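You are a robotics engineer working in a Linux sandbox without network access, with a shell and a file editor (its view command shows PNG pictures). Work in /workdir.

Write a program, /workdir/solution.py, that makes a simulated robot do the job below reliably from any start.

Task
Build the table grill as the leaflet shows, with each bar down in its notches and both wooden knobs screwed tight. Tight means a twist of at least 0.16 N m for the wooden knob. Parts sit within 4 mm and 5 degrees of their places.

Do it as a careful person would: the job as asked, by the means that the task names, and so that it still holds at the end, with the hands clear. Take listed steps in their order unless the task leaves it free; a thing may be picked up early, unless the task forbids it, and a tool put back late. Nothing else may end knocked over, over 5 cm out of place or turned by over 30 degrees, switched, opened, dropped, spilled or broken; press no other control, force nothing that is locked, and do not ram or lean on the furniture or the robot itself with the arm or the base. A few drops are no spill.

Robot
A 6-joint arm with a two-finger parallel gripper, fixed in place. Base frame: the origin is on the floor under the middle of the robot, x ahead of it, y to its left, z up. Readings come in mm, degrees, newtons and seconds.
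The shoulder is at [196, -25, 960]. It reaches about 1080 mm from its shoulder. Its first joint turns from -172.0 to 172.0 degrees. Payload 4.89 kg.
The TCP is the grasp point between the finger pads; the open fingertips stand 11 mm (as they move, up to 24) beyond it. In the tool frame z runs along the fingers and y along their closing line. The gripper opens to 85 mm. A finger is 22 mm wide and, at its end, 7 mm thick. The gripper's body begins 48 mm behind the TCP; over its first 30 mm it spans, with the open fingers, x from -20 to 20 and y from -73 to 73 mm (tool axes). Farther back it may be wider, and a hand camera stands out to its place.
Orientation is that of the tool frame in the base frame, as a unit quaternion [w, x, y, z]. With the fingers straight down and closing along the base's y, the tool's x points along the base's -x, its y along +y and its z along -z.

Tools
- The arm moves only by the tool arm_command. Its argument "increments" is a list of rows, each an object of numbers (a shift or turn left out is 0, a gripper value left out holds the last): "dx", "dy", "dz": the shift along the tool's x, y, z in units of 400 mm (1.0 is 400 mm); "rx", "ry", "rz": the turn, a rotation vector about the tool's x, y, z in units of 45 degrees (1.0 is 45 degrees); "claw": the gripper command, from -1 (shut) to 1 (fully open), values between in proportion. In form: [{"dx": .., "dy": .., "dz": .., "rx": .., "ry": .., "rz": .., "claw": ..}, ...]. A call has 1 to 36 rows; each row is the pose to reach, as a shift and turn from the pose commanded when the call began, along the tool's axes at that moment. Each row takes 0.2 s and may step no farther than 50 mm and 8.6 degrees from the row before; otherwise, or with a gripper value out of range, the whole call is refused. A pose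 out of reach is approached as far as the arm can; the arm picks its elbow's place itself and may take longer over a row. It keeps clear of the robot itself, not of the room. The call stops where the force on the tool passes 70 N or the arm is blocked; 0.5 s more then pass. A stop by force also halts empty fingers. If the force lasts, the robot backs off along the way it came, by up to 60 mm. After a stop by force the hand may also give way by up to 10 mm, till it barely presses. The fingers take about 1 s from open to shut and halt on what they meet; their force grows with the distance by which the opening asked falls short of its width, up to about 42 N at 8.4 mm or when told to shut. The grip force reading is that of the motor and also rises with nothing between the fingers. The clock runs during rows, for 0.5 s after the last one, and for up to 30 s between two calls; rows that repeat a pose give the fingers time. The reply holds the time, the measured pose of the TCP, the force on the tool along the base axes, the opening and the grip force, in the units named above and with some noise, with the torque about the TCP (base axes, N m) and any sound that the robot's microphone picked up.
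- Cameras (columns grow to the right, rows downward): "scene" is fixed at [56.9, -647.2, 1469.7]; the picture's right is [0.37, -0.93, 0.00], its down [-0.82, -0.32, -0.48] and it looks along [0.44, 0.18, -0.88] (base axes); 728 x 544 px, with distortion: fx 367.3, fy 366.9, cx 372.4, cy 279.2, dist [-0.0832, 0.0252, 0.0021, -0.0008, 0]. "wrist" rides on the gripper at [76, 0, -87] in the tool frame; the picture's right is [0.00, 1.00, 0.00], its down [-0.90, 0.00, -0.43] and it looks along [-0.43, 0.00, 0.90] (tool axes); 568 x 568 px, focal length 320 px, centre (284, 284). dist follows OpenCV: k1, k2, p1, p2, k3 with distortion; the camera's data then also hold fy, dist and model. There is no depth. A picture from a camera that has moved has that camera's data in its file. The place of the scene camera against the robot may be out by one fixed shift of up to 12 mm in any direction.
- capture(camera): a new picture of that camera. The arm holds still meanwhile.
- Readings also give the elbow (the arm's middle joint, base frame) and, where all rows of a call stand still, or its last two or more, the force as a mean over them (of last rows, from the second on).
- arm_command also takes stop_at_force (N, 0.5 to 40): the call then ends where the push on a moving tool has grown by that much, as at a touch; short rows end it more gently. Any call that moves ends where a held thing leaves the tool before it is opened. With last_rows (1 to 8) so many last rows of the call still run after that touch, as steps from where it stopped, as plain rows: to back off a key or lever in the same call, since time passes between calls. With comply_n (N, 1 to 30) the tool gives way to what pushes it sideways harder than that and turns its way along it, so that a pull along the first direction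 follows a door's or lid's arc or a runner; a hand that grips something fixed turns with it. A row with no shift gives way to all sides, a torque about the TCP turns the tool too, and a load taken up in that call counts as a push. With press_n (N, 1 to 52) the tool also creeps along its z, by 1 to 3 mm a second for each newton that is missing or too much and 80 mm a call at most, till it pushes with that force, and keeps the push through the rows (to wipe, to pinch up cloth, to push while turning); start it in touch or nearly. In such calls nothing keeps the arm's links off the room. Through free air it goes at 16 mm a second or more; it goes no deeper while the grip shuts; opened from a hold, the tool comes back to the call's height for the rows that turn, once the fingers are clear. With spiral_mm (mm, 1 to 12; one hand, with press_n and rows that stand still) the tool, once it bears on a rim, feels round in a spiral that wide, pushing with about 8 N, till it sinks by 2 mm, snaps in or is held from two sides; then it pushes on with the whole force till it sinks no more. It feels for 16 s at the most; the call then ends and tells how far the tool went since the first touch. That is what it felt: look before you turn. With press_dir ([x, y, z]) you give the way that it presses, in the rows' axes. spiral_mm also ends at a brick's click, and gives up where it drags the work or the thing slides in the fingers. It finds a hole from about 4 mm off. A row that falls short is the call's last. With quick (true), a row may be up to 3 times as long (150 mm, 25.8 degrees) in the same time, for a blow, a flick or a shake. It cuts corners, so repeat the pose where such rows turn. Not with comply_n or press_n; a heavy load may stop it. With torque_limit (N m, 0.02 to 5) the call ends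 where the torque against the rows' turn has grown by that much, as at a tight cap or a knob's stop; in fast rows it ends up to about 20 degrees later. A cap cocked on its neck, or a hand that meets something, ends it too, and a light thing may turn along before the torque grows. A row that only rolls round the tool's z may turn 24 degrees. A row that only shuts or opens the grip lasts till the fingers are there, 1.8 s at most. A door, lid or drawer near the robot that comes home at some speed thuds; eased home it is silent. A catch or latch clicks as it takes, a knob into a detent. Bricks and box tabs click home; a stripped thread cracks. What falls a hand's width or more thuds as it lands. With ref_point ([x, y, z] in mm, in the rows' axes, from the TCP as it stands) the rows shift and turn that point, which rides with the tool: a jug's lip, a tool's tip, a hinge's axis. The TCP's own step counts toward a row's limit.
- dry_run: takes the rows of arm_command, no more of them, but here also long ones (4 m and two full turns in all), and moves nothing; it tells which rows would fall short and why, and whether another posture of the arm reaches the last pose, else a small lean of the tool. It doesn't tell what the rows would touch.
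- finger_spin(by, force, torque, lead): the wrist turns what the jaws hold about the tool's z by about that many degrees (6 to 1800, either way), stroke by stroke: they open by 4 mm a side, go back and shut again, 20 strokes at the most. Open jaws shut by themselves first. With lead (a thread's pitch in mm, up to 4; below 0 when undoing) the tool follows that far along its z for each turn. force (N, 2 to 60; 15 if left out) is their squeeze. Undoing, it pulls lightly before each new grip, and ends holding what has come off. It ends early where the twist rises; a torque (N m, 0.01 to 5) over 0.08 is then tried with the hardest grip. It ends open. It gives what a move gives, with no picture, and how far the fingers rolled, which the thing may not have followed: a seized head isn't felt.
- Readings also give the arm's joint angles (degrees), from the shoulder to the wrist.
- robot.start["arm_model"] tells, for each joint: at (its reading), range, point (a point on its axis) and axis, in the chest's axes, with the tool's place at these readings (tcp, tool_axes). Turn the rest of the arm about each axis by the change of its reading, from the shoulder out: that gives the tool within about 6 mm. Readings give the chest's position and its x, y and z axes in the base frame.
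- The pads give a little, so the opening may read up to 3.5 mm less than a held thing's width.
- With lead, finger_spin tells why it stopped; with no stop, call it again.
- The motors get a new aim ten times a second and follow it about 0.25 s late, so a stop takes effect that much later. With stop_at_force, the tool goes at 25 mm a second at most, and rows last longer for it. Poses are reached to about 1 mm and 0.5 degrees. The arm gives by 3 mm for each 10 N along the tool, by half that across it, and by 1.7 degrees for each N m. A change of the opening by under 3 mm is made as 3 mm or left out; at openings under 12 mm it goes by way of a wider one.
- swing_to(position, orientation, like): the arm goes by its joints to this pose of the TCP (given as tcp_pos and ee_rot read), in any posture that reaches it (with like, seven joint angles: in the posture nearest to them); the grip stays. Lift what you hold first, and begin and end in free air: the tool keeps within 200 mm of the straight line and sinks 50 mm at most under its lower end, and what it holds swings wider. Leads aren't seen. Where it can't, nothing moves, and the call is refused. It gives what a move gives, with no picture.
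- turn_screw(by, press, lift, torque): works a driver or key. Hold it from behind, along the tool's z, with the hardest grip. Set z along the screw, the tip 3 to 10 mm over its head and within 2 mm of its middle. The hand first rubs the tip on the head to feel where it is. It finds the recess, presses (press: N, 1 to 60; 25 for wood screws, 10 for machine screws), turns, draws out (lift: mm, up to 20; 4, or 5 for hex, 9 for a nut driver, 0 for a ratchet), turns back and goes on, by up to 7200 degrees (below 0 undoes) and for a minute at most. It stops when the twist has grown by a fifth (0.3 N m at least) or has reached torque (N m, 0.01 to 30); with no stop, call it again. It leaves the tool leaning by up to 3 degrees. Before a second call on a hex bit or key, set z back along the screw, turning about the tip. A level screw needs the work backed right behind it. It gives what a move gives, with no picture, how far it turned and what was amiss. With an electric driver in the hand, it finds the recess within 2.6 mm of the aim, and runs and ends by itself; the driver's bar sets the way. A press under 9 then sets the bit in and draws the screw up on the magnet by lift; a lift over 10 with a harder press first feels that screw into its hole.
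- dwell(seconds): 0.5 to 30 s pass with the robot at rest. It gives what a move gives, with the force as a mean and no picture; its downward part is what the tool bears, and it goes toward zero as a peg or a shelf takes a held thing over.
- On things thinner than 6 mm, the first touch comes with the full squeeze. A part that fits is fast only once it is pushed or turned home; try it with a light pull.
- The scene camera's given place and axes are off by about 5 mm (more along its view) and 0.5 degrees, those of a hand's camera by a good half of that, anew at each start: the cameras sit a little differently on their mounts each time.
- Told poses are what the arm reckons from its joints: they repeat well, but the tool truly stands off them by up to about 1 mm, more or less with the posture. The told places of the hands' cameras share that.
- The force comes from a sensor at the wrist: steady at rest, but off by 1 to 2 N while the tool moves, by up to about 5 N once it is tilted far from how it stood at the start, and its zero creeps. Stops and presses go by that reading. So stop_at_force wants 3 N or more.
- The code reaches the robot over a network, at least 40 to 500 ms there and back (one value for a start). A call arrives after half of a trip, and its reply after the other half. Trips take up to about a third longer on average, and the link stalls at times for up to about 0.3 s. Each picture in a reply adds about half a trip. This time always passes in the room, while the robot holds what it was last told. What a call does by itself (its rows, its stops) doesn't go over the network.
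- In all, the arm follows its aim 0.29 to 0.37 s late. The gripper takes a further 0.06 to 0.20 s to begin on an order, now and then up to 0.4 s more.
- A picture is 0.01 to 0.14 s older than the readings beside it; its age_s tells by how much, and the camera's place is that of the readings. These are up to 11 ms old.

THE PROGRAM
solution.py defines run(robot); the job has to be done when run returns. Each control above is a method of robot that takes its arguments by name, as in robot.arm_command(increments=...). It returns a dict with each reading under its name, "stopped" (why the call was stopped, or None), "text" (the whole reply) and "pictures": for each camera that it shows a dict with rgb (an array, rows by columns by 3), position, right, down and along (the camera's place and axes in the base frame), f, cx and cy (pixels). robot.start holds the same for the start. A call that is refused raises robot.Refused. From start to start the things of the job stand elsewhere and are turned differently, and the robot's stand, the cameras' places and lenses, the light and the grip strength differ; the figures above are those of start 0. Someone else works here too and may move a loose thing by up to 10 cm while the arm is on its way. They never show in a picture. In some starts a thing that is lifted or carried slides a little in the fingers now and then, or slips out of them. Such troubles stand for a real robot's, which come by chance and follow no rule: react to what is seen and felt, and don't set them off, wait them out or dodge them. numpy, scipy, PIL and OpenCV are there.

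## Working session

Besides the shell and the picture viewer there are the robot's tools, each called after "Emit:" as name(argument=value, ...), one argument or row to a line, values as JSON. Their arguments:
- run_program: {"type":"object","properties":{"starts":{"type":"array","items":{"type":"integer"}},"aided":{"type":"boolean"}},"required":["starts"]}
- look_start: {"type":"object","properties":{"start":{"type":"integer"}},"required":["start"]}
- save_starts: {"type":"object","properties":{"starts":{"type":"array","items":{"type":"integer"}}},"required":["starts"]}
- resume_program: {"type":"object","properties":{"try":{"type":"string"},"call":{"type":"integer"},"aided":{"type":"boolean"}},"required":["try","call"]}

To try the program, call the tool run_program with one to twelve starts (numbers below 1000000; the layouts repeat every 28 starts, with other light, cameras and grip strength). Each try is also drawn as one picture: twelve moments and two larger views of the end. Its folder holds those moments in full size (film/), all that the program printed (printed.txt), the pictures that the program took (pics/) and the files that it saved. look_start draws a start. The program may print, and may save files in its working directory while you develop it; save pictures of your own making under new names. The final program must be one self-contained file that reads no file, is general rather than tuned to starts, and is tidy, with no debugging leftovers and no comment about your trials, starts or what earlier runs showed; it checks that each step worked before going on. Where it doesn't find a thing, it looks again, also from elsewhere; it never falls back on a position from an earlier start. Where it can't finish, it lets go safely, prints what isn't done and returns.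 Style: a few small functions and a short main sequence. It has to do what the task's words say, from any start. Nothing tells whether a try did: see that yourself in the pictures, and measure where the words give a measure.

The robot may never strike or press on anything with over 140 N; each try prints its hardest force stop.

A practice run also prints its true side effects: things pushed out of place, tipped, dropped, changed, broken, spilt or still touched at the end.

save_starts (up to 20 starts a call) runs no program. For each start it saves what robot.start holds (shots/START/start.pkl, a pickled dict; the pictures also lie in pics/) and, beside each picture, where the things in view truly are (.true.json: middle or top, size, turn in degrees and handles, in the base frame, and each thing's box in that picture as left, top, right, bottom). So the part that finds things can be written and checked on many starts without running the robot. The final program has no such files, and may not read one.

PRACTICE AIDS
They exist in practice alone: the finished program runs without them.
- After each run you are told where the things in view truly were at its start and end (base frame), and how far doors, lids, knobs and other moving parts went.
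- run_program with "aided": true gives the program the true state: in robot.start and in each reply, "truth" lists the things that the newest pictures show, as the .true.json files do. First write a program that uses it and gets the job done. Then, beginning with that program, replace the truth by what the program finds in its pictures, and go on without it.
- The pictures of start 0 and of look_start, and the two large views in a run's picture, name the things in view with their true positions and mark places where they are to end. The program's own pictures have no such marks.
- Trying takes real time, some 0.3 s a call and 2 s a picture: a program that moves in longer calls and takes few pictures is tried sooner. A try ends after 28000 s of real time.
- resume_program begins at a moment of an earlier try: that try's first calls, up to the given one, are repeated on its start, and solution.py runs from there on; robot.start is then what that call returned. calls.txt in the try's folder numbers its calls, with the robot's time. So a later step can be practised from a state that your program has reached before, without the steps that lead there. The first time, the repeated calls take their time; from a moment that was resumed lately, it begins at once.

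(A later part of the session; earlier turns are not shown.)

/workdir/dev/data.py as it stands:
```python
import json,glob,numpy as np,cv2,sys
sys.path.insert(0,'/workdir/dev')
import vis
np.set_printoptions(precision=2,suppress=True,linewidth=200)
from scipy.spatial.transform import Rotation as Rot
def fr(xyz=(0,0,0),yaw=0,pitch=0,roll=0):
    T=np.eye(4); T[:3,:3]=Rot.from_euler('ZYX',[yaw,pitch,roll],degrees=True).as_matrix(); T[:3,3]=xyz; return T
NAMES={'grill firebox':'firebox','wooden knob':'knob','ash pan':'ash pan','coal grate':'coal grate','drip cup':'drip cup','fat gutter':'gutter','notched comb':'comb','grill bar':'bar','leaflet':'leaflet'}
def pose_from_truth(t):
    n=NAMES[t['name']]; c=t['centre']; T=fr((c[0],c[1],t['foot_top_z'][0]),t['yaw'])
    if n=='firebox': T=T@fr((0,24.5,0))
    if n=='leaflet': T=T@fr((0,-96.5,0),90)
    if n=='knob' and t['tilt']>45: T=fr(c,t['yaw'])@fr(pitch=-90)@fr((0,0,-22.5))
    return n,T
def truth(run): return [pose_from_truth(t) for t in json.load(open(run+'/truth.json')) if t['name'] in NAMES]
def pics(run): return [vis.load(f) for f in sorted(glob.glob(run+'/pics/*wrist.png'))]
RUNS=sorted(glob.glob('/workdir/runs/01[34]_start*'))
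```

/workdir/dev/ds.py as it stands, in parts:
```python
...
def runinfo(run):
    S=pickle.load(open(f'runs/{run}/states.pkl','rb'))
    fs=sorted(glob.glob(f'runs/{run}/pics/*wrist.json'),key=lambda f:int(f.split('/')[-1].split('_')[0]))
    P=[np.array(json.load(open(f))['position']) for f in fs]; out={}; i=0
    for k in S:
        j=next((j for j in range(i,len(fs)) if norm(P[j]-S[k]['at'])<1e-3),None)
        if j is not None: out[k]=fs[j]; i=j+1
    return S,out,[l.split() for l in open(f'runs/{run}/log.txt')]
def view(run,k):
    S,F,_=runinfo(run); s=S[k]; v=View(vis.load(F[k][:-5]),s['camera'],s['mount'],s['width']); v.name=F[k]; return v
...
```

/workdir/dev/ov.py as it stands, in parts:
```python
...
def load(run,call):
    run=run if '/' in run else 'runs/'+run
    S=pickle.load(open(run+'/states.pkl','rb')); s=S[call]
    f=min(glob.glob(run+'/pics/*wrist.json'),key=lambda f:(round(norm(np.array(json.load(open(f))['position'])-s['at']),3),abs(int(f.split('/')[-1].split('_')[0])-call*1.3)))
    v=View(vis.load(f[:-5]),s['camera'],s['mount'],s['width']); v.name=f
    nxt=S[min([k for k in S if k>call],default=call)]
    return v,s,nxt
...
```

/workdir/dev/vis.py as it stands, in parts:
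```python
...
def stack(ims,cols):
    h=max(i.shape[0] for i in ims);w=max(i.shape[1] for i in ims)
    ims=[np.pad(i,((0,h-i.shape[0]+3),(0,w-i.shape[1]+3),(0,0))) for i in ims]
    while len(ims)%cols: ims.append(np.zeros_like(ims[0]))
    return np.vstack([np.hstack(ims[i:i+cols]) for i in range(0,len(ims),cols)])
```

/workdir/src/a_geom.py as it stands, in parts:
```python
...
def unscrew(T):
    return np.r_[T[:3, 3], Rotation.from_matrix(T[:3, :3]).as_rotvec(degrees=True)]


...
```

```bash
cd /workdir; cat src/g_hands.py src/z_main.py; cat dev/log.py dev/br.sh dev/mk.sh
```

```text
# ---------------------------------------------------------------- handling

TWIST = 0.25


def hover(bench, g, T):
    """Brings the open hand to just above T, and returns the view from there."""
    bench.travel(over(backed(T, LIFT), bench.level), g.opening)
    bench.arm.move(backed(T, LIFT))
    return bench.look()


def seize(bench, thing, g, T):
    """Comes down to the hand pose T by feel and shuts the jaws."""
    arm, P = bench.arm, aside(g, T, bench.obstacles(thing), bench.level)
    if not arm.feel(backed(T, LIFT - 5), backed(T, 16), backed(P, 12), backed(P, 5), P) and arm.pose[2, 3] > T[2, 3] + 2.5:
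        raise Mishap(f"the hand met something above the {thing.name}")
    if abs(arm.grip(0) + 1 - g.width) > 3.5:
        raise Mishap(f"the jaws missed the {thing.name}")


def grab(bench, thing, g, T):
    """Shuts the jaws on a loose part, with the hand pose T put right by a last look."""
    views, leeway = [hover(bench, g, T)], (4, 4, 0.5, 0, 0, 8 if thing.name == "knob" else 2)
    thing.source = thing.pose
    if bench.fit(thing, views, leeway)[1] < 0.35:
        raise Mishap(f"the {thing.name} has moved")
    pose = bench.fit(thing, views + thing.views, leeway)[0]
    seize(bench, thing, g, pose @ inv(thing.pose) @ T)
    bench.held, thing.grasp, thing.grip, thing.source = thing, g, inv(g.pose), pose


def take(bench, thing, g, T):
    arm = bench.arm
    grab(bench, thing, g, T)
    if not arm.follow([*line(arm.aim, raised(arm.aim, LIFT), 10), *line(raised(arm.aim, LIFT), over(arm.aim, bench.level))]):
        raise Mishap(f"the {thing.name} didn't come up")


def take_hold(bench, thing, g, T):
    """Shuts the jaws on the firebox or on a part of it, with the hand pose T put right by a last look."""
    before = bench.box.pose
    see_firebox(bench, [hover(bench, g, T)])
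    seize(bench, thing, g, bench.box.pose @ inv(before) @ T)


def see_grip(bench, view):
    """Notes if the held part has slid in the jaws. It slides downward, as down has been for it since it was lifted."""
    thing, held = bench.held, view.tcp @ bench.held.grip
    lean = np.degrees(np.arctan2(-view.tcp[2, 0], -view.tcp[2, 2]))
    axes = view.tcp @ frame((0, 0, fingertip(thing.grasp.width) - 8), pitch=lean)
    sideways = 1 + 7 * norm(np.cross(held[2, :3], thing.source[2, :3]))
    _, kept = fit(thing.shape, held, [view], [0.5] * 6, axes)
    T, slid = fit(thing.shape, raised(held, -3), [view], (sideways, 0.5, 7, 0.5, 6, 0.5), axes)
    if slid > kept + 0.06:
        thing.grip = inv(view.tcp) @ T


def let_go(bench, width):
    arm, thing = bench.arm, bench.held
    arm.follow([aside(thing.grasp, arm.aim, bench.obstacles(), bench.level) if thing else arm.aim], width)
    bench.held = None
    arm.follow(line(arm.aim, backed(arm.aim, LIFT), 10))


def lower(bench, seat):
    """Lowers the held part by feel. Tells whether it has come to its seat, as the hand's height or else a picture shows."""
    arm, thing = bench.arm, bench.held
    T = bench.box.pose @ seat @ inv(thing.grip)
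    if thing.name == "bar":
        arm.feel(raised(T, LIFT - 4), raised(T, 6), T, force=4)
        return arm.pose[2, 3] < T[2, 3] + 5
    arm.feel(raised(T, lift_of(seat) - 4), raised(T, 14), raised(T, -9), force=4)
    if arm.pose[2, 3] > T[2, 3] + 3 and bench.holding():
        arm.follow([arm.aim] * 2, press_n=7, spiral_mm=4, press_dir=(-arm.aim[2, :3]).tolist())
        arm.note(arm.reply, 1)
    if not 3 < arm.pose[2, 3] - T[2, 3] < 12:
        return arm.pose[2, 3] < T[2, 3] + 3
    view, hiding = bench.look(), bench.hiding(thing)
    there, kept = (fit(thing.shape, P, [view], [1] * 6, others=hiding)[1] for P in (bench.box.pose @ seat, view.tcp @ thing.grip))
    return there > kept + 0.02


def put(bench, seat):
    """Brings the held part into its seat by sight and feel, and lets go once it is all the way down."""
    arm, thing = bench.arm, bench.held
    bench.travel(over(bench.box.pose @ seat @ inv(thing.grip), bench.level))
    for _ in range(3):
        if not arm.move(raised(bench.box.pose @ seat @ inv(thing.grip), lift_of(seat))) or not bench.holding():
            break
        view = bench.look()
        see_grip(bench, view)
        see_firebox(bench, [view])
        if lower(bench, seat) and bench.holding():
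            return let_go(bench, thing.grasp.opening)
        arm.move(raised(arm.aim, 12))
    if not bench.holding():
        thing.source = bench.box.pose @ seat
    raise Mishap(f"the {thing.name} didn't go into its seat")


def set_down(bench, place):
    """Lowers the held part at that place till it stands on something, and lets go."""
    arm, thing = bench.arm, bench.held
    T = place @ inv(thing.grip)
    bench.travel(over(T, bench.level))
    arm.move(raised(T, LIFT))
    arm.feel(raised(T, 10), raised(T, -6))
    let_go(bench, thing.grasp.opening)
    thing.pose = place


def free_hand(bench):
    """Empties and lifts the hand. A part that it still holds goes back to where it was taken from."""
    thing = bench.held
    if thing and not bench.holding():
        thing.pose = bench.arm.pose @ thing.grip
        thing.pose[2, 3], bench.held = thing.source[2, 3], None
        if norm((thing.pose - thing.source)[:2, 3]) < 30:
            thing.pose = thing.source
    elif thing:
        bench.rise()
        set_down(bench, thing.source)
    elif bench.arm.width == 0:
        let_go(bench, bench.arm.reply["opening"] + 7)
    bench.rise()


def free_places(bench, thing):
    """Poses on the known part of the table, well in reach, where the thing would lie clear of all else."""
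    rim, taken = ConvexHull(bench.ground).equations, bench.obstacles(thing)[::3, :2]
    rest = raised(RESTS.get(thing.name, [frame()])[0], bench.level)
    places = []
    for step, out, yaw in product(range(-45, 46, 3), range(560, 861, 30), range(0, 360, 45)):
        T = frame((*SHOULDER[:2], 0), bearing(bench.box.pose) + step) @ frame((out, 0, 0), yaw) @ rest
        points = apply(T, thing.shape.points[::15])[:, :2]
        beyond = (points @ rim[:, :2].T + rim[:, 2]).max()
        if beyond < 0.3 * np.ptp(points, axis=0).min() and (room := cdist(points, taken).min()) > 15:
            places.append((norm(T[:2, 3] - thing.pose[:2, 3]) / 10 - min(room, 70) + 2 * max(beyond, 0), T))
    return [T for _, T in sorted(places, key=lambda place: place[0])]


def detour(bench, thing, goals):
    """A way to lay the part where a grasp that also works at its seat can take it. The jaws may come askew and turn it."""
    name, obstacles = thing.name, bench.obstacles(thing)
    places = free_places(bench, thing)[:40] if goals and name not in HOLDERS else []
    for skew in (0, 10, 20, 30):
        starts = ways(name, [thing.pose @ frame(yaw=yaw) for yaw in {skew, -skew}], obstacles, bench.level)
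        for place in places:
            way = best_way(starts, ways(name, [place], obstacles, bench.level, starts))
            if way and ways(name, [place], obstacles, bench.level, goals):
                return way


def draw_out(bench, bar, goals):
    """Moves a bar a little way out of its row, so that the fingers can reach well down at its end. Tells whether it did."""
    arm, obstacles = bench.arm, bench.obstacles(bar)
    nips, firm = ways("bar", [bar.pose], obstacles, bench.level), [g for g in goals if g.cost < SHALLOW]
    row = [y for other in bench.loose("bar") for x, y, z in [apply(inv(bar.pose), other.pose[:3, 3])] if 20 < abs(x) < 130 and abs(y) < 45]
    options = [(start[0] + goals[g][0], y) for y in (np.median(row or [0]) + (28, -28) if nips and row else ())
               for g, start in ways("bar", [bar.pose @ frame((0, y, 0))], obstacles, bench.level, firm).items()]
    if options:
        shift = frame(min(options)[1] * bar.pose[:3, 1])
        place = shift @ bar.pose
        grab(bench, bar, *best_way(nips, nips)[:2])
        up = raised(arm.aim, 9)
        arm.follow([up, up, *line(up, shift @ up, 10), shift @ up, raised(shift @ up, -7)])
        let_go(bench, bar.grasp.opening)
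        bar.pose, bar.source = place, None
    return bool(options)


def bring(bench, name, seat):
    """Takes the next part of this name to its seat, or, if no one grasp does for that, part of the way."""
    for thing in sighted(bench, name):
        obstacles = bench.obstacles(thing)
        goals = ways_to_seat(name, bench.box.pose, seat, obstacles, bench.level)
        direct = best_way(ways(name, [thing.pose], obstacles, bench.level, goals), goals)
        if name == "bar" and (not direct or direct[0].cost >= SHALLOW) and draw_out(bench, thing, goals):
            return
        if way := direct or detour(bench, thing, goals):
            g, start, goal = way
            take(bench, thing, g, start)
            if not direct:
                return set_down(bench, goal @ inv(g.pose))
            put(bench, inv(bench.box.pose) @ goal @ inv(g.pose))
            thing.seat, thing.views = seat, [bench.look()]
            return
    raise Mishap(f"no {name} could be found and grasped")


def tighten(bench, knob):
    """Screws down a knob that stands on its stud, and proves the twist."""
    arm = bench.arm
    holds = ways("knob", [bench.box.pose @ raised(knob.seat, 8)], bench.obstacles(knob), bench.level, GRASPS["knob"][:2])
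    if not holds:
        raise Mishap("the knob is out of reach")
    g, T, _ = best_way(holds, holds)
    take_hold(bench, knob, g, T)
    for _ in range(5):
        arm.note(bench.robot.finger_spin(by=1080, force=20, lead=1.25, torque=TWIST), 1)
        if "torque asked for" in arm.reply["text"]:
            break
    arm.grip(0)
    free = arm.follow([arm.aim @ frame(yaw=k) for k in range(2, 40, 2)], torque_limit=TWIST)
    let_go(bench, g.opening)
    if free:
        knob.seat = None
        raise Mishap("the knob turns without getting tight")
    knob.views = [bench.look()]


def in_reach(box):
    """Whether the hand can work upright at both studs, and nearly so at the combs and the gutter."""
    spots = [((-158, 0, 150), 0), ((158, 0, 150), 0), ((0, -97, 150), 5), ((0, 50, 170), 5)]
    return all(joints(tool(apply(box, spot), bearing(box), lean)) is not None for spot, lean in spots)


def nearer_place(bench):
    """The closest pose for the firebox that has all seats in reach and leaves room round the loose things, or None."""
    box, best, result = bench.box, np.inf, None
    others = np.vstack([apply(thing.pose, thing.shape.points[::2])[:, :2] for thing in bench.things
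                        if thing is not box and thing.seat is None and thing.name != "stand"])
    for yaw, way in product(range(-24, 25, 4), range(-45, 46, 15)):
        shifts = (frame(apply(frame(yaw=bearing(box.pose) + way), (-length, 0, 0))) for length in range(0, 200, 3))
        T = next((T for shift in shifts if in_reach(outward(T := shift @ box.pose @ frame(yaw=yaw), 6))), None)
        if T is not None:
            gaps = [cdist(apply(P, box.shape.points[::4])[:, :2], others).min() for P in line(box.pose, T, 20)]
            cost = norm(T[:3, 3] - box.pose[:3, 3]) + abs(yaw) / 2 - min(gaps[-1], 35)
            if min(gaps) > 8 and cost < best:
                best, result = cost, T
    return result


def draw_firebox(bench):
    """If seats are out of reach, slides the firebox nearer by its wall, where the table is free for that."""
    box, arm, g = bench.box, bench.arm, GRASPS["firebox"][0]
    if in_reach(outward(box.pose, 1)) or (goal := nearer_place(bench)) is None:
        return
    options = [box.pose @ frame(yaw=yaw) @ g.pose @ frame(yaw=flip) for yaw in (0, 180) for flip in (0, 180)]
    T = min(options, key=lambda T: radius(T) + approach_cost(g, T, LIFT, bench.obstacles(), bench.level))
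    take_hold(bench, box, g, T)
    grip = inv(arm.aim) @ box.pose
    arm.follow(line(arm.aim, goal @ inv(grip), 4, 1.5), stop_at_force=25)
    box.pose = frame((*(arm.aim @ grip)[:2, 3], bench.level), unscrew(arm.aim @ grip)[5])
    let_go(bench, g.opening)
    bench.rise()
    box.pose, _ = bench.fit(box, [bench.look_at(box.pose)], (15, 15, 0, 0, 0, 8))


def inspect(bench, thing):
    """Checks that the part and those like it are in their seats, from more sides if in doubt. One that isn't is loose again."""
    bench.rise()
    views = [*thing.views, bench.look_at(bench.box.pose)]
    see_firebox(bench, views)
    for part in [part for part in bench.things if part.name == thing.name and part.seat is not None]:
        for doubt in (0.035, 0.05):
            (_, there), (T, best) = (bench.fit(part, views, [leeway] * 6) for leeway in (0.7, 5))
            part.checked = there > 0.35 and (best < there + doubt or np.abs(unscrew(inv(part.pose) @ T)).max() < 2.5)
            if part.checked or len(views) > 2:
                break
            views += [bench.look_at(bench.box.pose, turn) for turn in (-80, 80)]
        if not part.checked and part.name != "knob":
            part.seat, part.source, part.pose = None, T, T if best > 0.5 else part.pose
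    if not thing.checked:
        raise Mishap(f"the {thing.name} isn't in its seat")


def build_in(bench, name, seat):
    free_hand(bench)
    if name == "knob":
        draw_firebox(bench)
    if not bench.seated(seat):
        bring(bench, name, seat)
    if thing := bench.seated(seat):
        if name == "knob":
            bench.rise()
            tighten(bench, thing)
        inspect(bench, thing)


# ---------------------------------------------------------------- the job

def get_bearings(bench):
    find_firebox(bench)
    for side in (1, -1):
        if missing(bench):
            survey(bench, side)


def attempt(action, bench, *details):
    try:
        action(bench, *details)
        return True
    except (Mishap, bench.robot.Refused) as trouble:
        print("Setback:", trouble)
        return False


def undone(bench):
    return [i for i, (_, seat) in enumerate(STEPS) if not (bench.seated(seat) and bench.seated(seat).checked)]


def run(robot):
    bench, tries = Bench(robot), [0] * len(STEPS)
    if attempt(get_bearings, bench) or attempt(get_bearings, bench):
        while (steps := undone(bench)) and tries[steps[0]] < 14:
            tries[steps[0]] += 1 if attempt(build_in, bench, *STEPS[steps[0]]) else 2
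    attempt(free_hand, bench) or attempt(free_hand, bench)
    left = [STEPS[i][0] for i in undone(bench)]
    print("Not built in: " + ", ".join(left) if left else "The grill is built.")

# ---- dev logging
from types import SimpleNamespace
import time as _time, pickle as _pickle, json as _json
np.set_printoptions(precision=1,suppress=True,linewidth=200)
_f=open('log.txt','w',buffering=1); _S=SimpleNamespace(n=0,t=0,truth=[],depth=0,bench=None,pic=0,w=85,states={},fits=[])
_NAMES={'grill firebox':'firebox','wooden knob':'knob','fat gutter':'gutter','notched comb':'comb','grill bar':'bar'}
def _log(*a): print(f'{_S.n:3d} {_S.t:4.0f}',*a,file=_f)
_g=open('brief.txt','w',buffering=1)
def _b(x): _g.write(x+' '); _g.flush()
def _v(v): return ','.join('%.0f'%x for x in np.round(v)+0.)
def _nm(sh): return next((k for k,v in SHAPES.items() if v is sh),'?')
def _mid(name,T): return apply(T,(0,0,11.5) if name=='bar' else SHAPES[name].middle)
def _truth(name,T):
    c=_mid(name,T); L=[t for t in _S.truth if _NAMES.get(t['name'],t['name'])==name]
    return min(L,key=lambda t:norm(c-t['centre'])) if L else None
def _true(name,T):
    t=_truth(name,T); return f"true{np.array(t['centre'])-_mid(name,T)} tilt{t['tilt']}" if t else ''
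class _R:
    def __init__(s,r): s.r=r; s.start=r.start; s.Refused=r.Refused
    def __getattr__(s,k):
        fn=getattr(s.r,k)
        def call(**a):
            r=fn(**a); _S.n+=1; _S.t=r.get('time',_S.t)
            if k=='capture':
                _S.truth=r.get('truth',[]); B=_S.bench
                if B: _S.states[_S.n]=dict(width=B.arm.reply['opening'],box=None if B.box is None else B.box.pose,things=[(t.name,t.pose.copy(),t.seat,t.grip if t is B.held else None) for t in B.things],mount=B.mount,camera=B.camera,level=B.level,truth=_S.truth,at=r['pictures']['wrist']['position']); _pickle.dump(_S.states,open('states.pkl','wb'))
            else:
                extra={x:v for x,v in a.items() if x not in('increments','press_dir','force','lead')}
                odd=[l for l in r['text'].split('\n') if any(w in l for w in('sound','reach','heard'))]
                if extra or r['stopped'] or odd or (k=='arm_command' and len(a['increments'])==2 and abs(r['opening']-_S.w)>1): _log('   ',k[:6],*(f'{x[:6]}={v}' for x,v in extra.items()),np.array(r['tcp_pos']),'F',np.array(r['wrist_force']),'Mz',r['moment'][2],'w',r['opening'],(r['stopped'] or '')[11:40],*[o[:200] for o in odd],*[x[-22:] for x in r['text'].split('\n') if 'first touch' in x])
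                if 'spiral_mm' in a: _b('SP'+''.join(x.split(':')[1].replace(' ','') for x in r['text'].split('\n') if 'first touch' in x))
                if 'torque_limit' in a: _b(f"Mz{r['moment'][2]}")
                if odd: _b(f'[{_S.n} '+odd[0][:60]+']')
                if r['stopped'] and (not extra or 'left the' in r['stopped']): _b(f'[{_S.n} '+r['stopped'][8:45]+' '+_v(r['tcp_pos'])+']')
            _S.w=r.get('opening',_S.w)
            return r
        return call
_fit=fit
def fit(shape,T,views,leeway,axes=None,others=()):
    P,e=_fit(shape,T,views,leeway,axes,others)
    if not _S.depth:
        A=frame(apply(T,shape.middle)) if axes is None else axes; d=unscrew(inv(A)@P@inv(T)@A)
        _log('  fit',_nm(shape),len(views),leeway[0],f'{e:.2f}',d,'hand' if axes is not None else '',_true(_nm(shape),P)); _S.fits.append((e,d))
    return P,e
def _wrap(name,quiet=False,show=None,before=None):
    fn=globals()[name]
    def w(*a,**k):
        if before: before(*a)
        if not show: _log(name,*[x if isinstance(x,str) else getattr(x,'name','') for x in a[1:]])
        _S.depth+=quiet; t=_time.process_time()
        try: r=fn(*a,**k)
        except Mishap as m:
            if not getattr(m,'told',0): m.told=1; _b(f'!!{_S.n} {m}'); _log('!! MISHAP',name,m)
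            raise
        finally: _S.depth-=quiet
        if show and not _S.depth: _log(name,show(r,*a),f'cpu{_time.process_time()-t:.0f}')
        return r
    globals()[name]=w
_lean=lambda T:'%.0f'%np.degrees(np.arccos(-T[2,2]*.99999))
_tag=lambda x:(lambda *a:_b(x))
_wrap('find',True,lambda r,b,n,*a:n+' '+' '.join(_true(n,T) for T in r))
_wrap('find_firebox',True,lambda r,b:_true('firebox',b.box.pose)+f' level {b.level:.1f}')
_wrap('tumbled',True,lambda r,b,t,v:_b(f'TUM{r[1]*100:.0f}') or f'{r[1]:.2f} '+_true(t.name,r[0])+' mine %.0f'%np.degrees(np.arccos(r[0][2,2]*.9999)))
_wrap('sight',False,lambda r,b,t:(r or _b('unseen'),f'{t.name} {r} '+_true(t.name,t.pose))[1])
_wrap('survey',True,lambda r,b,*a:(missing(b) and _b(str(missing(b))) or '')+' '.join(t.name[:4]+str(t.pose[:2,3].round().astype(int)) for t in b.things),_tag('SURVEY'))
_wrap('detour',False,lambda r,b,t,g:f'{t.name} goals {len(g)} found {bool(r)}',_tag('DETOUR'))
_wrap('draw_out')
_wrap('take',before=lambda b,t,g,T:(g.cost>=40 and _b(f'COST{g.cost:.0f}')) or _log(f'  grasp {GRASPS[t.name].index(g)} w{g.width} lean {_lean(T)} slant {np.degrees(np.arcsin(T[2,1])):.0f} q6 {joints(T,180)[5]:.0f}'))
_wrap('build_in',before=lambda b,n,s:_b(f'\n{_S.n} {n.split()[-1]}:'))
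_wrap('set_down',before=_tag('SETDOWN'))
for _n in ('put','tighten','inspect'): _wrap(_n)
_th=take_hold
def take_hold(b,n,g,T):
    if n.name=='firebox': _b('DRAG')
    return _th(b,n,g,T)
_in=inspect
def inspect(b,t):
    _S.fits=[]
    try: _in(b,t)
    finally:
        F=_S.fits
        if F and F[0][0]<.55: _b(f'B{F[0][0]*100:.0f}')
        for (a,_),(c,d) in zip(F[1::2],F[2::2]):
            if a<.48 or c>a+.04: _b(f'V{a*100:.0f}/{c*100:.0f}({_v(d)})')
_sg=see_grip
def see_grip(bench,view):
    th=bench.held; N=view.tcp@inv(th.grasp.pose); t=_truth(th.name,N)
    if t:
        d=(np.array(t['centre'])-_mid(th.name,N))@view.tcp[:3,:3]; dt=t['tilt']-np.degrees(np.arccos(N[2,2]*.99999)); _log('  in hand true',d,round(dt))
        if norm(d)>3 or abs(dt)>2: _b(f'T({_v(d)};{dt:.0f})')
    g0=th.grip; _S.fits=[]; _sg(bench,view); (a,_),(c,d)=_S.fits[0],_S.fits[-1]
    if th.grip is not g0 or c>a+.04: _b(('SLID' if th.grip is not g0 else 'H')+f'{a*100:.0f}/{c*100:.0f}({_v(d)})')
_lo=lower
def lower(bench,seat):
    _S.fits=[]; r=_lo(bench,seat)
    if _S.fits: _b('SITS%.0f/%.0f'%(_S.fits[0][0]*100,_S.fits[1][0]*100))
    return r
_lg=let_go
def let_go(bench,w):
    if bench.held:
        z=(inv(bench.box.pose)@bench.arm.pose@bench.held.grip)[2,3]; _log('  let go at z',round(z,1)); _b(f'z{z:.1f}')
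    return _lg(bench,w)
_init=Bench.__init__
def _i(s,r): _init(s,r); _S.bench=s
Bench.__init__=_i
_run=run
def run(robot):
    try: _run(_R(robot))
    except SystemExit: print('aborted')
    finally: _b(f'\nEND {_S.n} t{_S.t:.0f} cpu{_time.process_time():.0f}\n'); _log('END cpu',round(_time.process_time()))
_at=attempt; _S.lost=0
def attempt(action,bench,*d):
    n=_S.n; ok=_at(action,bench,*d)
    _S.lost=_S.lost+1 if not ok and open('brief.txt').read().endswith('grasped ') else 0
    if _S.lost>=2: _b('ABORT'); raise SystemExit
    return ok
for d in runs/$1_start*; do echo "== $d"; grep -vE '^[0-9]+ [a-z]+: (SP\[[^]]*\] )?(z[0-9.]+ )?(Mz-0\.[23][0-9]? )?$' $d/brief.txt | grep -v '^ *$' | cut -c1-${2:-230}; done
cd /workdir; cat src/*.py dev/log.py > solution.py; cd /tmp && python3 -c "import sys; sys.path.insert(0,'/workdir'); import solution"
```

```bash
cd /workdir; cat dev/ds.py dev/ov.py dev/drops.py dev/resume.py dev/sub.py; ls runs/033_start0 runs/033_start0/pics | head -30; cat runs/033_start0/brief.txt
```

```text
from lib import *
import pickle,re,functools
np.set_printoptions(precision=1,suppress=True,linewidth=200)
NAMES={'grill firebox':'firebox','wooden knob':'knob','fat gutter':'gutter','notched comb':'comb','grill bar':'bar'}
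@functools.lru_cache(None)
def runinfo(run):
    S=pickle.load(open(f'runs/{run}/states.pkl','rb'))
    fs=sorted(glob.glob(f'runs/{run}/pics/*wrist.json'),key=lambda f:int(f.split('/')[-1].split('_')[0]))
    P=[np.array(json.load(open(f))['position']) for f in fs]; out={}; i=0
    for k in S:
        j=next((j for j in range(i,len(fs)) if norm(P[j]-S[k]['at'])<1e-3),None)
        if j is not None: out[k]=fs[j]; i=j+1
    return S,out,[l.split() for l in open(f'runs/{run}/log.txt')]
def view(run,k):
    S,F,_=runinfo(run); s=S[k]; v=View(vis.load(F[k][:-5]),s['camera'],s['mount'],s['width']); v.name=F[k]; return v
def bench_at(run,k):
    s=runinfo(run)[0][k]; b=Bench.__new__(Bench); b.things=[]; b.held=None; b.level=s['level']; b.camera=s['camera']; b.mount=s['mount']; b.ground=np.zeros((0,2))
    for n,T,seat,grip in s['things']:
        t=b.add(n,T); t.seat=seat
    b.box=b.things[0]
    S=runinfo(run)[0]; s0=next(S[j] for j in S if len(S[j]['things'])>8)
    b.ground=np.vstack([apply(T,SHAPES[n].points)[:,:2] for n,T,_,_ in s0['things'] if n not in('firebox','leaflet','rack','stand')])
    return b
def centre(name,T): return apply(T,(0,0,11.5) if name=='bar' else SHAPES[name].middle)
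def true_of(s,name,T):
    c=centre(name,T); L=[t for t in s['truth'] if NAMES.get(t['name'],t['name'])==name]
    return min(L,key=lambda t:norm(c-t['centre'])) if L else None
def err(s,name,T):
    t=true_of(s,name,T); return np.array(t['centre'])-centre(name,T) if t else np.full(3,np.nan)
RUNS=[f'024_start{s}' for s in (0,1,5,6,7,12,16,22)]+['020_start10','020_start18']
# usage: ov.py scale cols run:call[:names][:full] ...   overlays the state known after that capture
from lib import *
import pickle
def load(run,call):
    run=run if '/' in run else 'runs/'+run
    S=pickle.load(open(run+'/states.pkl','rb')); s=S[call]
    f=min(glob.glob(run+'/pics/*wrist.json'),key=lambda f:(round(norm(np.array(json.load(open(f))['position'])-s['at']),3),abs(int(f.split('/')[-1].split('_')[0])-call*1.3)))
    v=View(vis.load(f[:-5]),s['camera'],s['mount'],s['width']); v.name=f
    nxt=S[min([k for k in S if k>call],default=call)]
    return v,s,nxt
if __name__=='__main__':
    ims=[]
    for a in sys.argv[3:]:
        run,call,*rest=a.split(':'); v,s,nxt=load(run,int(call)); names=rest[0].split(',') if rest else []
        items=[]
        for i,(n,T,seat,grip) in enumerate(s['things']):
            if n.split()[-1] not in names: continue
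            if i<len(nxt['things']) and nxt['things'][i][0]==n:
                if grip is not None and nxt['things'][i][3] is not None: grip=nxt['things'][i][3]
                if grip is None and seat is None and nxt['things'][i][2] is None and nxt['things'][i][3] is None: T=nxt['things'][i][1]
            items.append((SHAPES[n],v.tcp@grip if grip is not None else nxt['box']@seat if seat is not None else T))
        im=overlay(v,items,float(sys.argv[1]),crop=len(rest)==1 and bool(items)); cv2.putText(im,f'{run[9:]}:{call}',(4,16),0,.5,(0,255,255),1); ims.append(im)
    cv2.imwrite('dev/t.png',vis.stack(ims,int(sys.argv[2])))
def _run(robot):
    b=Bench(robot); get_bearings(b); arm=b.arm; rng=np.random.default_rng(int(abs(b.box.pose[0,3])*1000)); out=[]
    for name in ('drip cup','knob','gutter','comb','bar','bar','comb'):
        try:
            free_hand(b); L=in_order(b,name)
            if not L: continue
            t=L[0] if name!='bar' or not any(o[0]=='bar' for o in out) else max(L,key=lambda t:norm((t.pose-out[-1][1])[:2,3]))
            if not sight(b,t): continue
            G=[g for g in GRASPS[name] if g.cost<SHALLOW][:18]
            if name=='bar':
                draw_out(b,t,{g:(0,) for g in G}); b.rise(); sight(b,t)
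            W=ways(name,[t.pose],b.obstacles(t),b.level,G)
            if not W: continue
            g,T,_=best_way(W,W); grab(b,t,g,T); h=rng.uniform(40,150)
            P=raised(arm.aim,h)@frame(pitch=rng.uniform(-5,5),roll=rng.uniform(-8,8)); arm.move(P)
            arm.follow([raised(P,20),raised(P,40)],g.width+20); b.held=None; t.pose=t.source; b.rise()
            ks=[]
            for turn in (0,-80,80): b.look_at(t.source,turn); ks.append(_S.n)
            tr=_truth(name,t.source); _b(f'\n{name} h{h:.0f} {ks} '+_true(name,t.source)); out.append((name,t.source,ks,b.things.index(t))); b.things.remove(t)
            _pickle.dump(out,open('drops.pkl','wb'))
        except Mishap: pass
# usage: resume.py run capture_call step  -> solution.py that restores the bench from that state and goes on at STEPS[step]
import sys,pickle,subprocess,numpy as np
run,call,step=sys.argv[1],int(sys.argv[2]),int(sys.argv[3])
s=pickle.load(open(f'runs/{run}/states.pkl','rb'))[call]
subprocess.run(['sh','dev/mk.sh'])
L=lambda a:'None' if a is None else 'np.array(%r)'%np.round(a,9).tolist()
code=f'''
_run2=run
def run(robot):
    robot.start['pictures']=dict(wrist=dict(right=(1,0,0),down=(0,1,0),along=(0,0,1),position=(0,0,0))); _run2(robot)
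def find_firebox(bench):
    global survey
    bench.mount,bench.camera,bench.level={L(s['mount'])},{L(s['camera'])},{s['level']}
    for n,T,seat in [{','.join('(%r,%s,%s)'%(n,L(T),L(seat)) for n,T,seat,_ in s['things'])}]:
        t=bench.add(n,T); t.seat=seat
        if seat is not None: t.seat=min((S for m,S in STEPS if m==n),key=lambda S:norm(S-seat)); t.checked=True
        if n not in('firebox','leaflet'): bench.ground=np.r_[bench.ground,apply(T,SHAPES[n].points)[:,:2]]
    bench.box=bench.things[0]; del STEPS[:{step}]
    old=survey
    def survey(*a):
        global survey
        survey=old
'''
open('solution.py','a').write(code)
def sub(f,a,b):
    f='/workdir/src/'+f if '/' not in f else f
    s=open(f).read(); assert a in s,(f,a); open(f,'w').write(s.replace(a,b,1))
def cut(f,a,b,new):
    f='/workdir/src/'+f if '/' not in f else f
    s=open(f).read(); i=s.index(a); j=s.index(b,i) if b else len(s); open(f,'w').write(s[:i]+new+s[j:])
runs/033_start0:
brief.txt
calls.txt
drops.pkl
film
film.png
log.txt
pics
printed.txt
solution.py
states.pkl

runs/033_start0/pics:
000_scene.json
000_scene.png
000_wrist.json
000_wrist.png
003_wrist.json
003_wrist.png
005_wrist.json
005_wrist.png
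008_wrist.json
008_wrist.png
010_wrist.json
010_wrist.png
013_wrist.json
013_wrist.png
016_wrist.json
016_wrist.png
018_wrist.json
SURVEY [38 heard: thud] 
drip cup h108 [41, 43, 45] true[ 68.  -29.9   2.5] tilt90 
gutter h76 [61, 63, 65] true[-13.7  16.7   2.3] tilt90 
comb h63 [78, 80, 82] true[-23.2  31.2   0.7] tilt0 z33.1 
bar h129 [106, 108, 110] true[-9.1  6.8 -5. ] tilt18 z32.7 
bar h111 [134, 136, 138] true[-3.4  5.  -0.8] tilt0 [148 heard: thud] 
comb h144 [151, 153, 155] true[-1.5  5.9 11.1] tilt0 
END 155 t313 cpu38
 
```

View /workdir/start0/pics/000_scene.png

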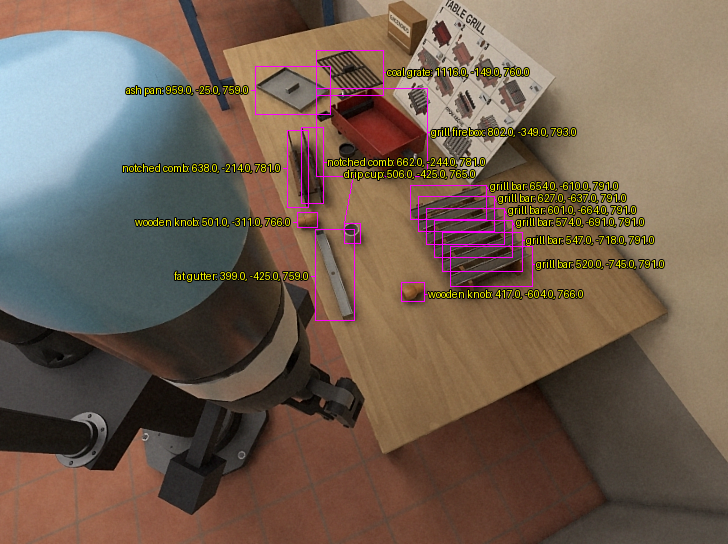

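```bash
cd /workdir; cat dev/lib.py; cat dev/vis.py | head -60; for s in 5 12 22; do cat runs/033_start$s/brief.txt; done
```

```text
import sys,time; sys.path.insert(0,'/workdir/dev')
from data import *
import glob as _g
exec('\n'.join(open(f).read() for f in sorted(_g.glob('/workdir/src/[a-y]_*.py'))))
CAM=np.array([[0,-.903,-.43,76],[1,0,0,0],[0,-.43,.903,-87.5],[0,0,0,1]])
def mkview(p,width=85,mount=np.eye(4)):
    v=View(p,CAM,mount,width); v.name=p['name']; return v
def overlay(view,items,scale=2,crop=True,pad=15):
    im=cv2.resize((255*(view.rgb[:,:,::-1]/255.)**.7).astype(np.uint8),None,fx=scale,fy=scale,interpolation=cv2.INTER_CUBIC); U=[]
    for k,(sh,T) in enumerate(items):
        pr=view.outline(sh,T,[])
        if not pr.shape[1]: continue
        u=view.pixels(apply(T,pr[0])); U.append(u)
        for p in (u+.5)*scale-.5: cv2.circle(im,(int(p[0]*16),int(p[1]*16)),14,[(0,255,0),(255,80,0),(255,0,255),(0,255,255)][k%4],-1,cv2.LINE_AA,4)
    if not crop or not U: return im
    U=np.vstack(U); a=np.maximum((U.min(0)-pad)*scale,0).astype(int); b=((U.max(0)+pad)*scale).astype(int)
    return im[a[1]:b[1],a[0]:b[0]]
import numpy as np, cv2, json, glob
def load(path):
    path=path[:-4] if path.endswith('.png') else path
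    d=json.load(open(path+'.json'))
    for k in('position','right','down','along'): d[k]=np.array(d[k],float)
    d['rgb']=cv2.imread(path+'.png')[:,:,::-1].copy(); d['name']=path
    return d
def proj(c,P):
    q=(np.asarray(P,float)-c['position'])@np.array([c['right'],c['down'],c['along']]).T
    return q[...,:2]/q[...,2:]*c['f']+[c['cx'],c['cy']]
def plane(c,o,u,v,ur,vr,res=0.2,grid=10,gamma=0.6):
    U,V=np.meshgrid(np.arange(ur[0],ur[1],res),np.arange(vr[1],vr[0],-res))
    P=np.array(o)+U[...,None]*np.array(u)+V[...,None]*np.array(v)
    m=proj(c,P).astype(np.float32)
    im=cv2.remap(c['rgb'][:,:,::-1].copy(),m[...,0]-.5,m[...,1]-.5,cv2.INTER_CUBIC)
    im=(255*(im/255.)**gamma).astype(np.uint8)
    ov=im.copy()
    for a in np.arange(np.ceil(ur[0]/grid)*grid,ur[1],grid):
        x=int(round((a-ur[0])/res)); cv2.line(ov,(x,0),(x,im.shape[0]),(255,255,0),1)
    for a in np.arange(np.ceil(vr[0]/grid)*grid,vr[1],grid):
        y=int(round((vr[1]-a)/res)); cv2.line(ov,(0,y),(im.shape[1],y),(255,255,0),1)
    im=cv2.addWeighted(im,.75,ov,.25,0)
    for a in np.arange(np.ceil(ur[0]/grid)*grid,ur[1],grid):
        x=int(round((a-ur[0])/res)); cv2.putText(im,'%d'%a,(x+1,10),0,.35,(0,255,255),1)
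    for a in np.arange(np.ceil(vr[0]/grid)*grid,vr[1],grid):
        y=int(round((vr[1]-a)/res)); cv2.putText(im,'%d'%a,(0,y-1),0,.35,(0,255,255),1)
    return im
def stack(ims,cols):
    h=max(i.shape[0] for i in ims);w=max(i.shape[1] for i in ims)
    ims=[np.pad(i,((0,h-i.shape[0]+3),(0,w-i.shape[1]+3),(0,0))) for i in ims]
    while len(ims)%cols: ims.append(np.zeros_like(ims[0]))
    return np.vstack([np.hstack(ims[i:i+cols]) for i in range(0,len(ims),cols)])
SURVEY 
drip cup h89 [41, 43, 45] true[11.8 -1.6 -0.9] tilt0 [55 heard: thud] 
knob h131 [58, 60, 62] true[-87.4  30.5   0.4] tilt90 
gutter h71 [75, 77, 79] true[18.5 -7.9 -0.5] tilt0 [89 heard: thud] 
comb h150 [92, 94, 96] true[ 27.4   4.2 -20.1] tilt112 z32.0 
bar h82 [120, 122, 124] true[-13.6   1.2  -4.2] tilt13 z31.5 
bar h108 [148, 150, 152] true[-6.9 -0.3 -5.5] tilt13 [162 heard: thud] [163 heard: thud] 
comb h70 [165, 167, 169] true[ 93.7  17.7 -26.3] tilt96 
END 169 t390 cpu40
 SURVEY [38 heard: thud] 
drip cup h125 [41, 43, 45] true[ 17.2 163.4  -1.1] tilt0 
knob h57 [58, 60, 62]  
gutter h100 [75, 77, 79]  
comb h52 [92, 94, 96]  z32.9 
bar h41 [120, 122, 124]  z32.7 
bar h85 [148, 150, 152]  [163 heard: thud, thud] 
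comb h99 [165, 167, 169]  
END 169 t353 cpu42
 SURVEY [38 heard: thud] 
drip cup h148 [41, 43, 45] true[ 41.4 -25.5  -1.9] tilt0 [55 heard: thud] 
knob h92 [58, 60, 62] true[  7.2 -40.9  -7.3] tilt90 
gutter h89 [75, 77, 79] true[-11.6   6.3  -2.1] tilt0 
comb h96 [92, 94, 96] true[-22.2  25.7  -4.4] tilt34 z32.3 
bar h135 [120, 122, 124] true[12.1 -2.6 -7.4] tilt18 z31.9 [144 out of reach, approached as far as the arm can: row 3 (row 3] 
END 144 t327 cpu42
 
```

```bash
cd /workdir; export OMP_NUM_THREADS=1 OPENBLAS_NUM_THREADS=1; cat > dev/dv.py <<'E'
from ds import *
# usage: dv.py names viewidx size
names=sys.argv[1].split(','); idx=[int(x) for x in sys.argv[2].split(',')]; h=int(sys.argv[3]); ims=[]
for s in (0,5,12,22):
    run=f'033_start{s}'
    for n,src,ks,i in pickle.load(open(f'runs/{run}/drops.pkl','rb')):
        if n.split()[-1] in names:
            for j in idx:
                v=view(run,ks[j]); im=(255*(v.rgb[:,:,::-1]/255.)**.7).astype(np.uint8)[284-h:284+h,284-h:284+h].copy(); cv2.putText(im,f'{s}:{ks[j]}',(4,16),0,.5,(0,255,255),1); ims.append(im)
cv2.imwrite('dev/t.png',vis.stack(ims,int(sys.argv[4])))
E
python3 dev/dv.py bar 0 190 4
```

```text
(no output)
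```

View /workdir/dev/t.png

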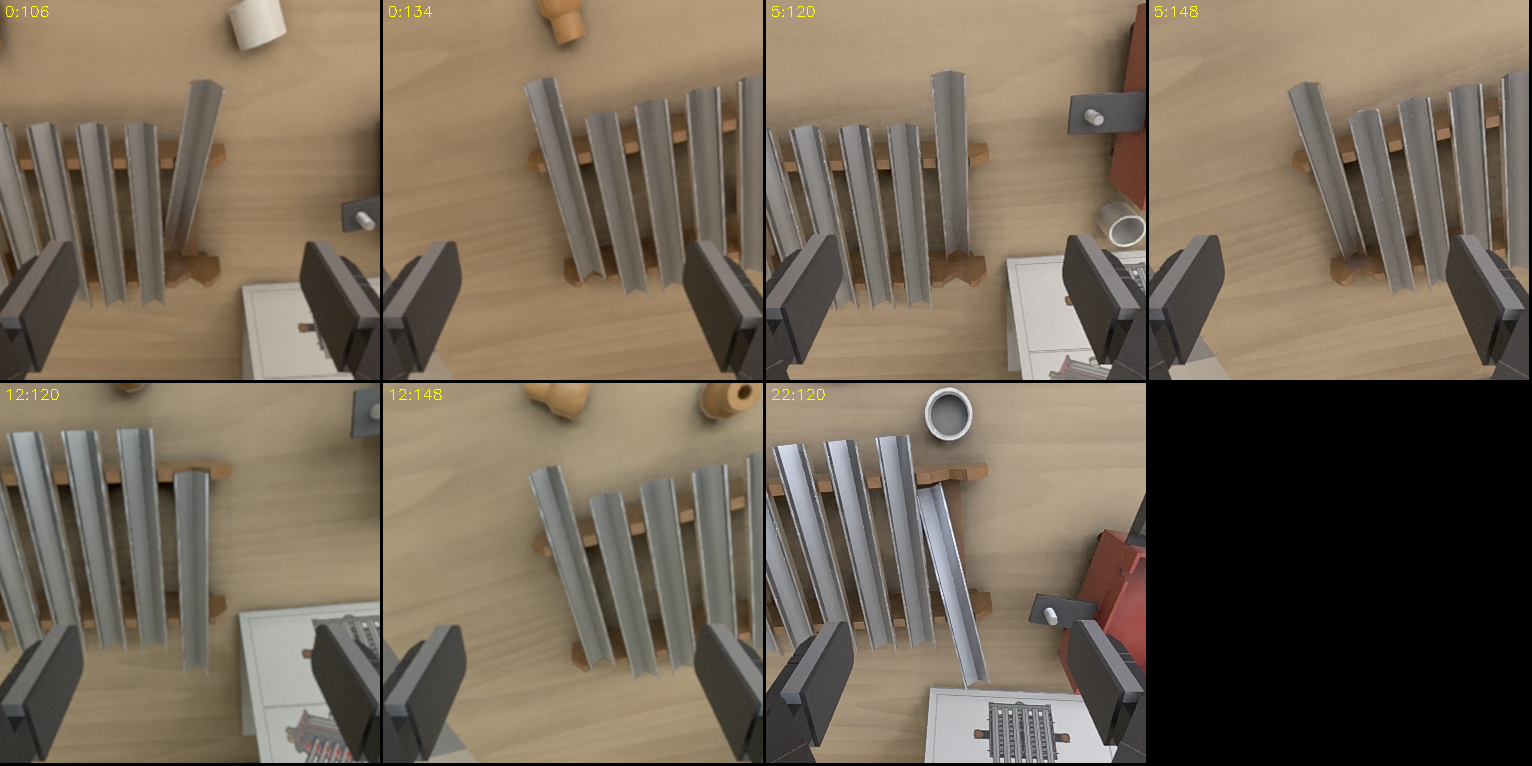

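```bash
cd /workdir; export OMP_NUM_THREADS=1 OPENBLAS_NUM_THREADS=1; grep -l "left the" runs/*/log.txt | while read f; do echo "== $f"; grep -n "left the" $f | cut -c1-170; grep -A25 "left the" $f | grep -E "^ *[0-9]+ +[0-9]+ (sight|tumbled) " | head -2 | cut -c1-140; done 2>/dev/null | head -90; python3 dev/dv.py comb 0 170 4
```

```text
== runs/024_start16/log.txt
155:166  804     arm_co [773.3 165.2 906.3] F [-0.4  0.3 -0.1] Mz -0.01 w 0.0 row 6: the held thing left th stopped in row 6: the held thing left the tool; the commanded 
233:240  966     arm_co [ 908.9 -119.1  945.9] F [-0.6  0.1  0. ] Mz -0.01 w 0.0 row 7: the held thing left th stopped in row 7: the held thing left the tool; the command
```

View /workdir/dev/t.png

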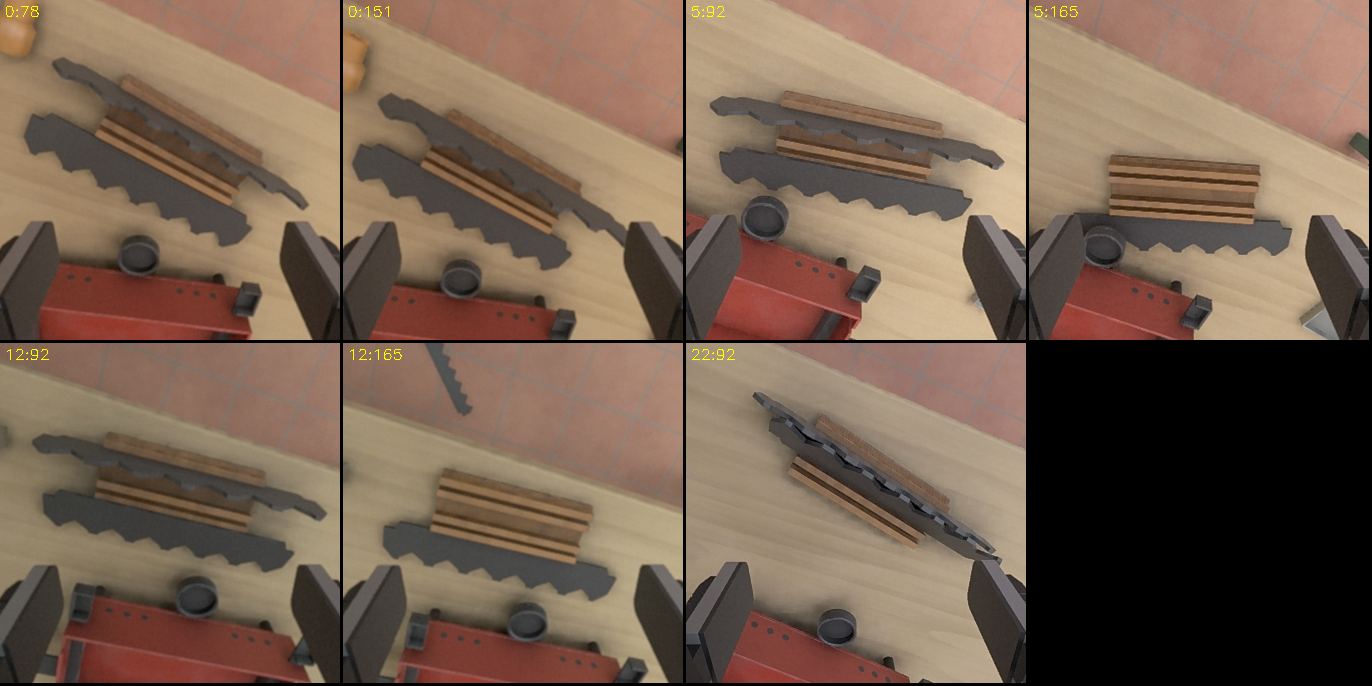

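```bash
cd /workdir; export OMP_NUM_THREADS=1 OPENBLAS_NUM_THREADS=1; cat > dev/x1.py <<'E'
from ds import *
for run in ('032_start7','032_start26','033_start5'):
    S,F,_=runinfo(run); k=max(F); s=S[k]
    print(run,[(t['name'],t['size'],t['centre'],t['turn'] if 'turn' in t else t.keys()) for j in S for t in S[j]['truth'] if 'rack' in t['name'] or 'stand' in t['name'] or 'holder' in t['name']][:2])
    print(set(t['name'] for j in S for t in S[j]['truth']))
    s0=next(S[j] for j in S if len(S[j]['things'])>8)
    H={n:T for n,T,_,_ in s0['things'] if n in('rack','stand')}
    for n,T,_,_ in s0['things']:
        if n in('bar','comb'): print(n,unscrew(inv(H['rack' if n=='bar' else 'stand'])@T))
E
python3 dev/x1.py
```

```text
032_start7 [('comb stand', [150.0, 66.0, 17.0], [742.0, 154.0, 758.0], dict_keys(['name', 'centre', 'size', 'yaw', 'tilt', 'foot_top_z'])), ('comb stand', [150.0, 66.0, 17.0], [742.0, 154.0, 758.0], dict_keys(['name', 'centre', 'size', 'yaw', 'tilt', 'foot_top_z']))]
{'fat gutter', 'leaflet', 'notched comb', 'grill bar', 'drip cup', 'firelighter box', 'grill firebox', 'wooden knob', 'coal grate', 'bar rack', 'comb stand', 'ash pan'}
bar [94.9  0.1 30.   0.   0.  -0. ]
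bar [-19.   0.  30.   0.   0.   0.]
bar [19.  -0.1 30.   0.   0.   0. ]
bar [-94.9   0.1  30.    0.   -0.   -0.1]
bar [-57.  -0.  30.   0.   0.  -0.]
bar [56.9 -0.1 30.   0.  -0.   0. ]
comb [-0. 19.  6.  0.  0.  0.]
comb [  0.  -19.    6.    0.    0.   -0.1]
032_start26 [('comb stand', [150.0, 66.0, 17.0], [671.0, 120.0, 758.0], dict_keys(['name', 'centre', 'size', 'yaw', 'tilt', 'foot_top_z'])), ('comb stand', [150.0, 66.0, 17.0], [671.0, 120.0, 758.0], dict_keys(['name', 'centre', 'size', 'yaw', 'tilt', 'foot_top_z']))]
{'fat gutter', 'leaflet', 'notched comb', 'grill bar', 'drip cup', 'firelighter box', 'grill firebox', 'wooden knob', 'coal grate', 'bar rack', 'comb stand', 'ash pan'}
bar [95.2  0.2 30.   0.  -0.   0. ]
bar [-95.2  -0.2  30.   -0.   -0.   -0.1]
bar [-57.1  -0.1  30.    0.   -0.   -0. ]
bar [19.1  0.1 30.  -0.  -0.  -0. ]
bar [57.1  0.  30.  -0.  -0.  -0. ]
bar [-19.1  -0.   30.    0.   -0.    0. ]
comb [  0. -19.   6.   0.   0.  -0.]
comb [-0.  19.   6.   0.   0.   0.1]
033_start5 [('comb stand', [150.0, 66.0, 17.0], [615.0, 251.0, 758.0], dict_keys(['name', 'centre', 'size', 'yaw', 'tilt', 'foot_top_z'])), ('comb stand', [150.0, 66.0, 17.0], [615.0, 251.0, 758.0], dict_keys(['name', 'centre', 'size', 'yaw', 'tilt', 'foot_top_z']))]
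{'fat gutter', 'leaflet', 'notched comb', 'grill bar', 'drip cup', 'grill firebox', 'wooden knob', 'coal grate', 'bar rack', 'comb stand', 'ash pan'}
bar [-95.1   0.2  30.    0.    0.    0. ]
bar [95.1 -0.2 30.   0.  -0.   0. ]
bar [-57.1   0.1  30.    0.   -0.    0. ]
bar [57.1  0.  30.   0.  -0.  -0. ]
bar [19.1 -0.2 30.   0.   0.  -0.1]
bar [-19.1   0.   30.    0.   -0.    0. ]
comb [-0. 19.  6.  0.  0.  0.]
comb [  0.  -19.    6.    0.    0.   -0.1]
```

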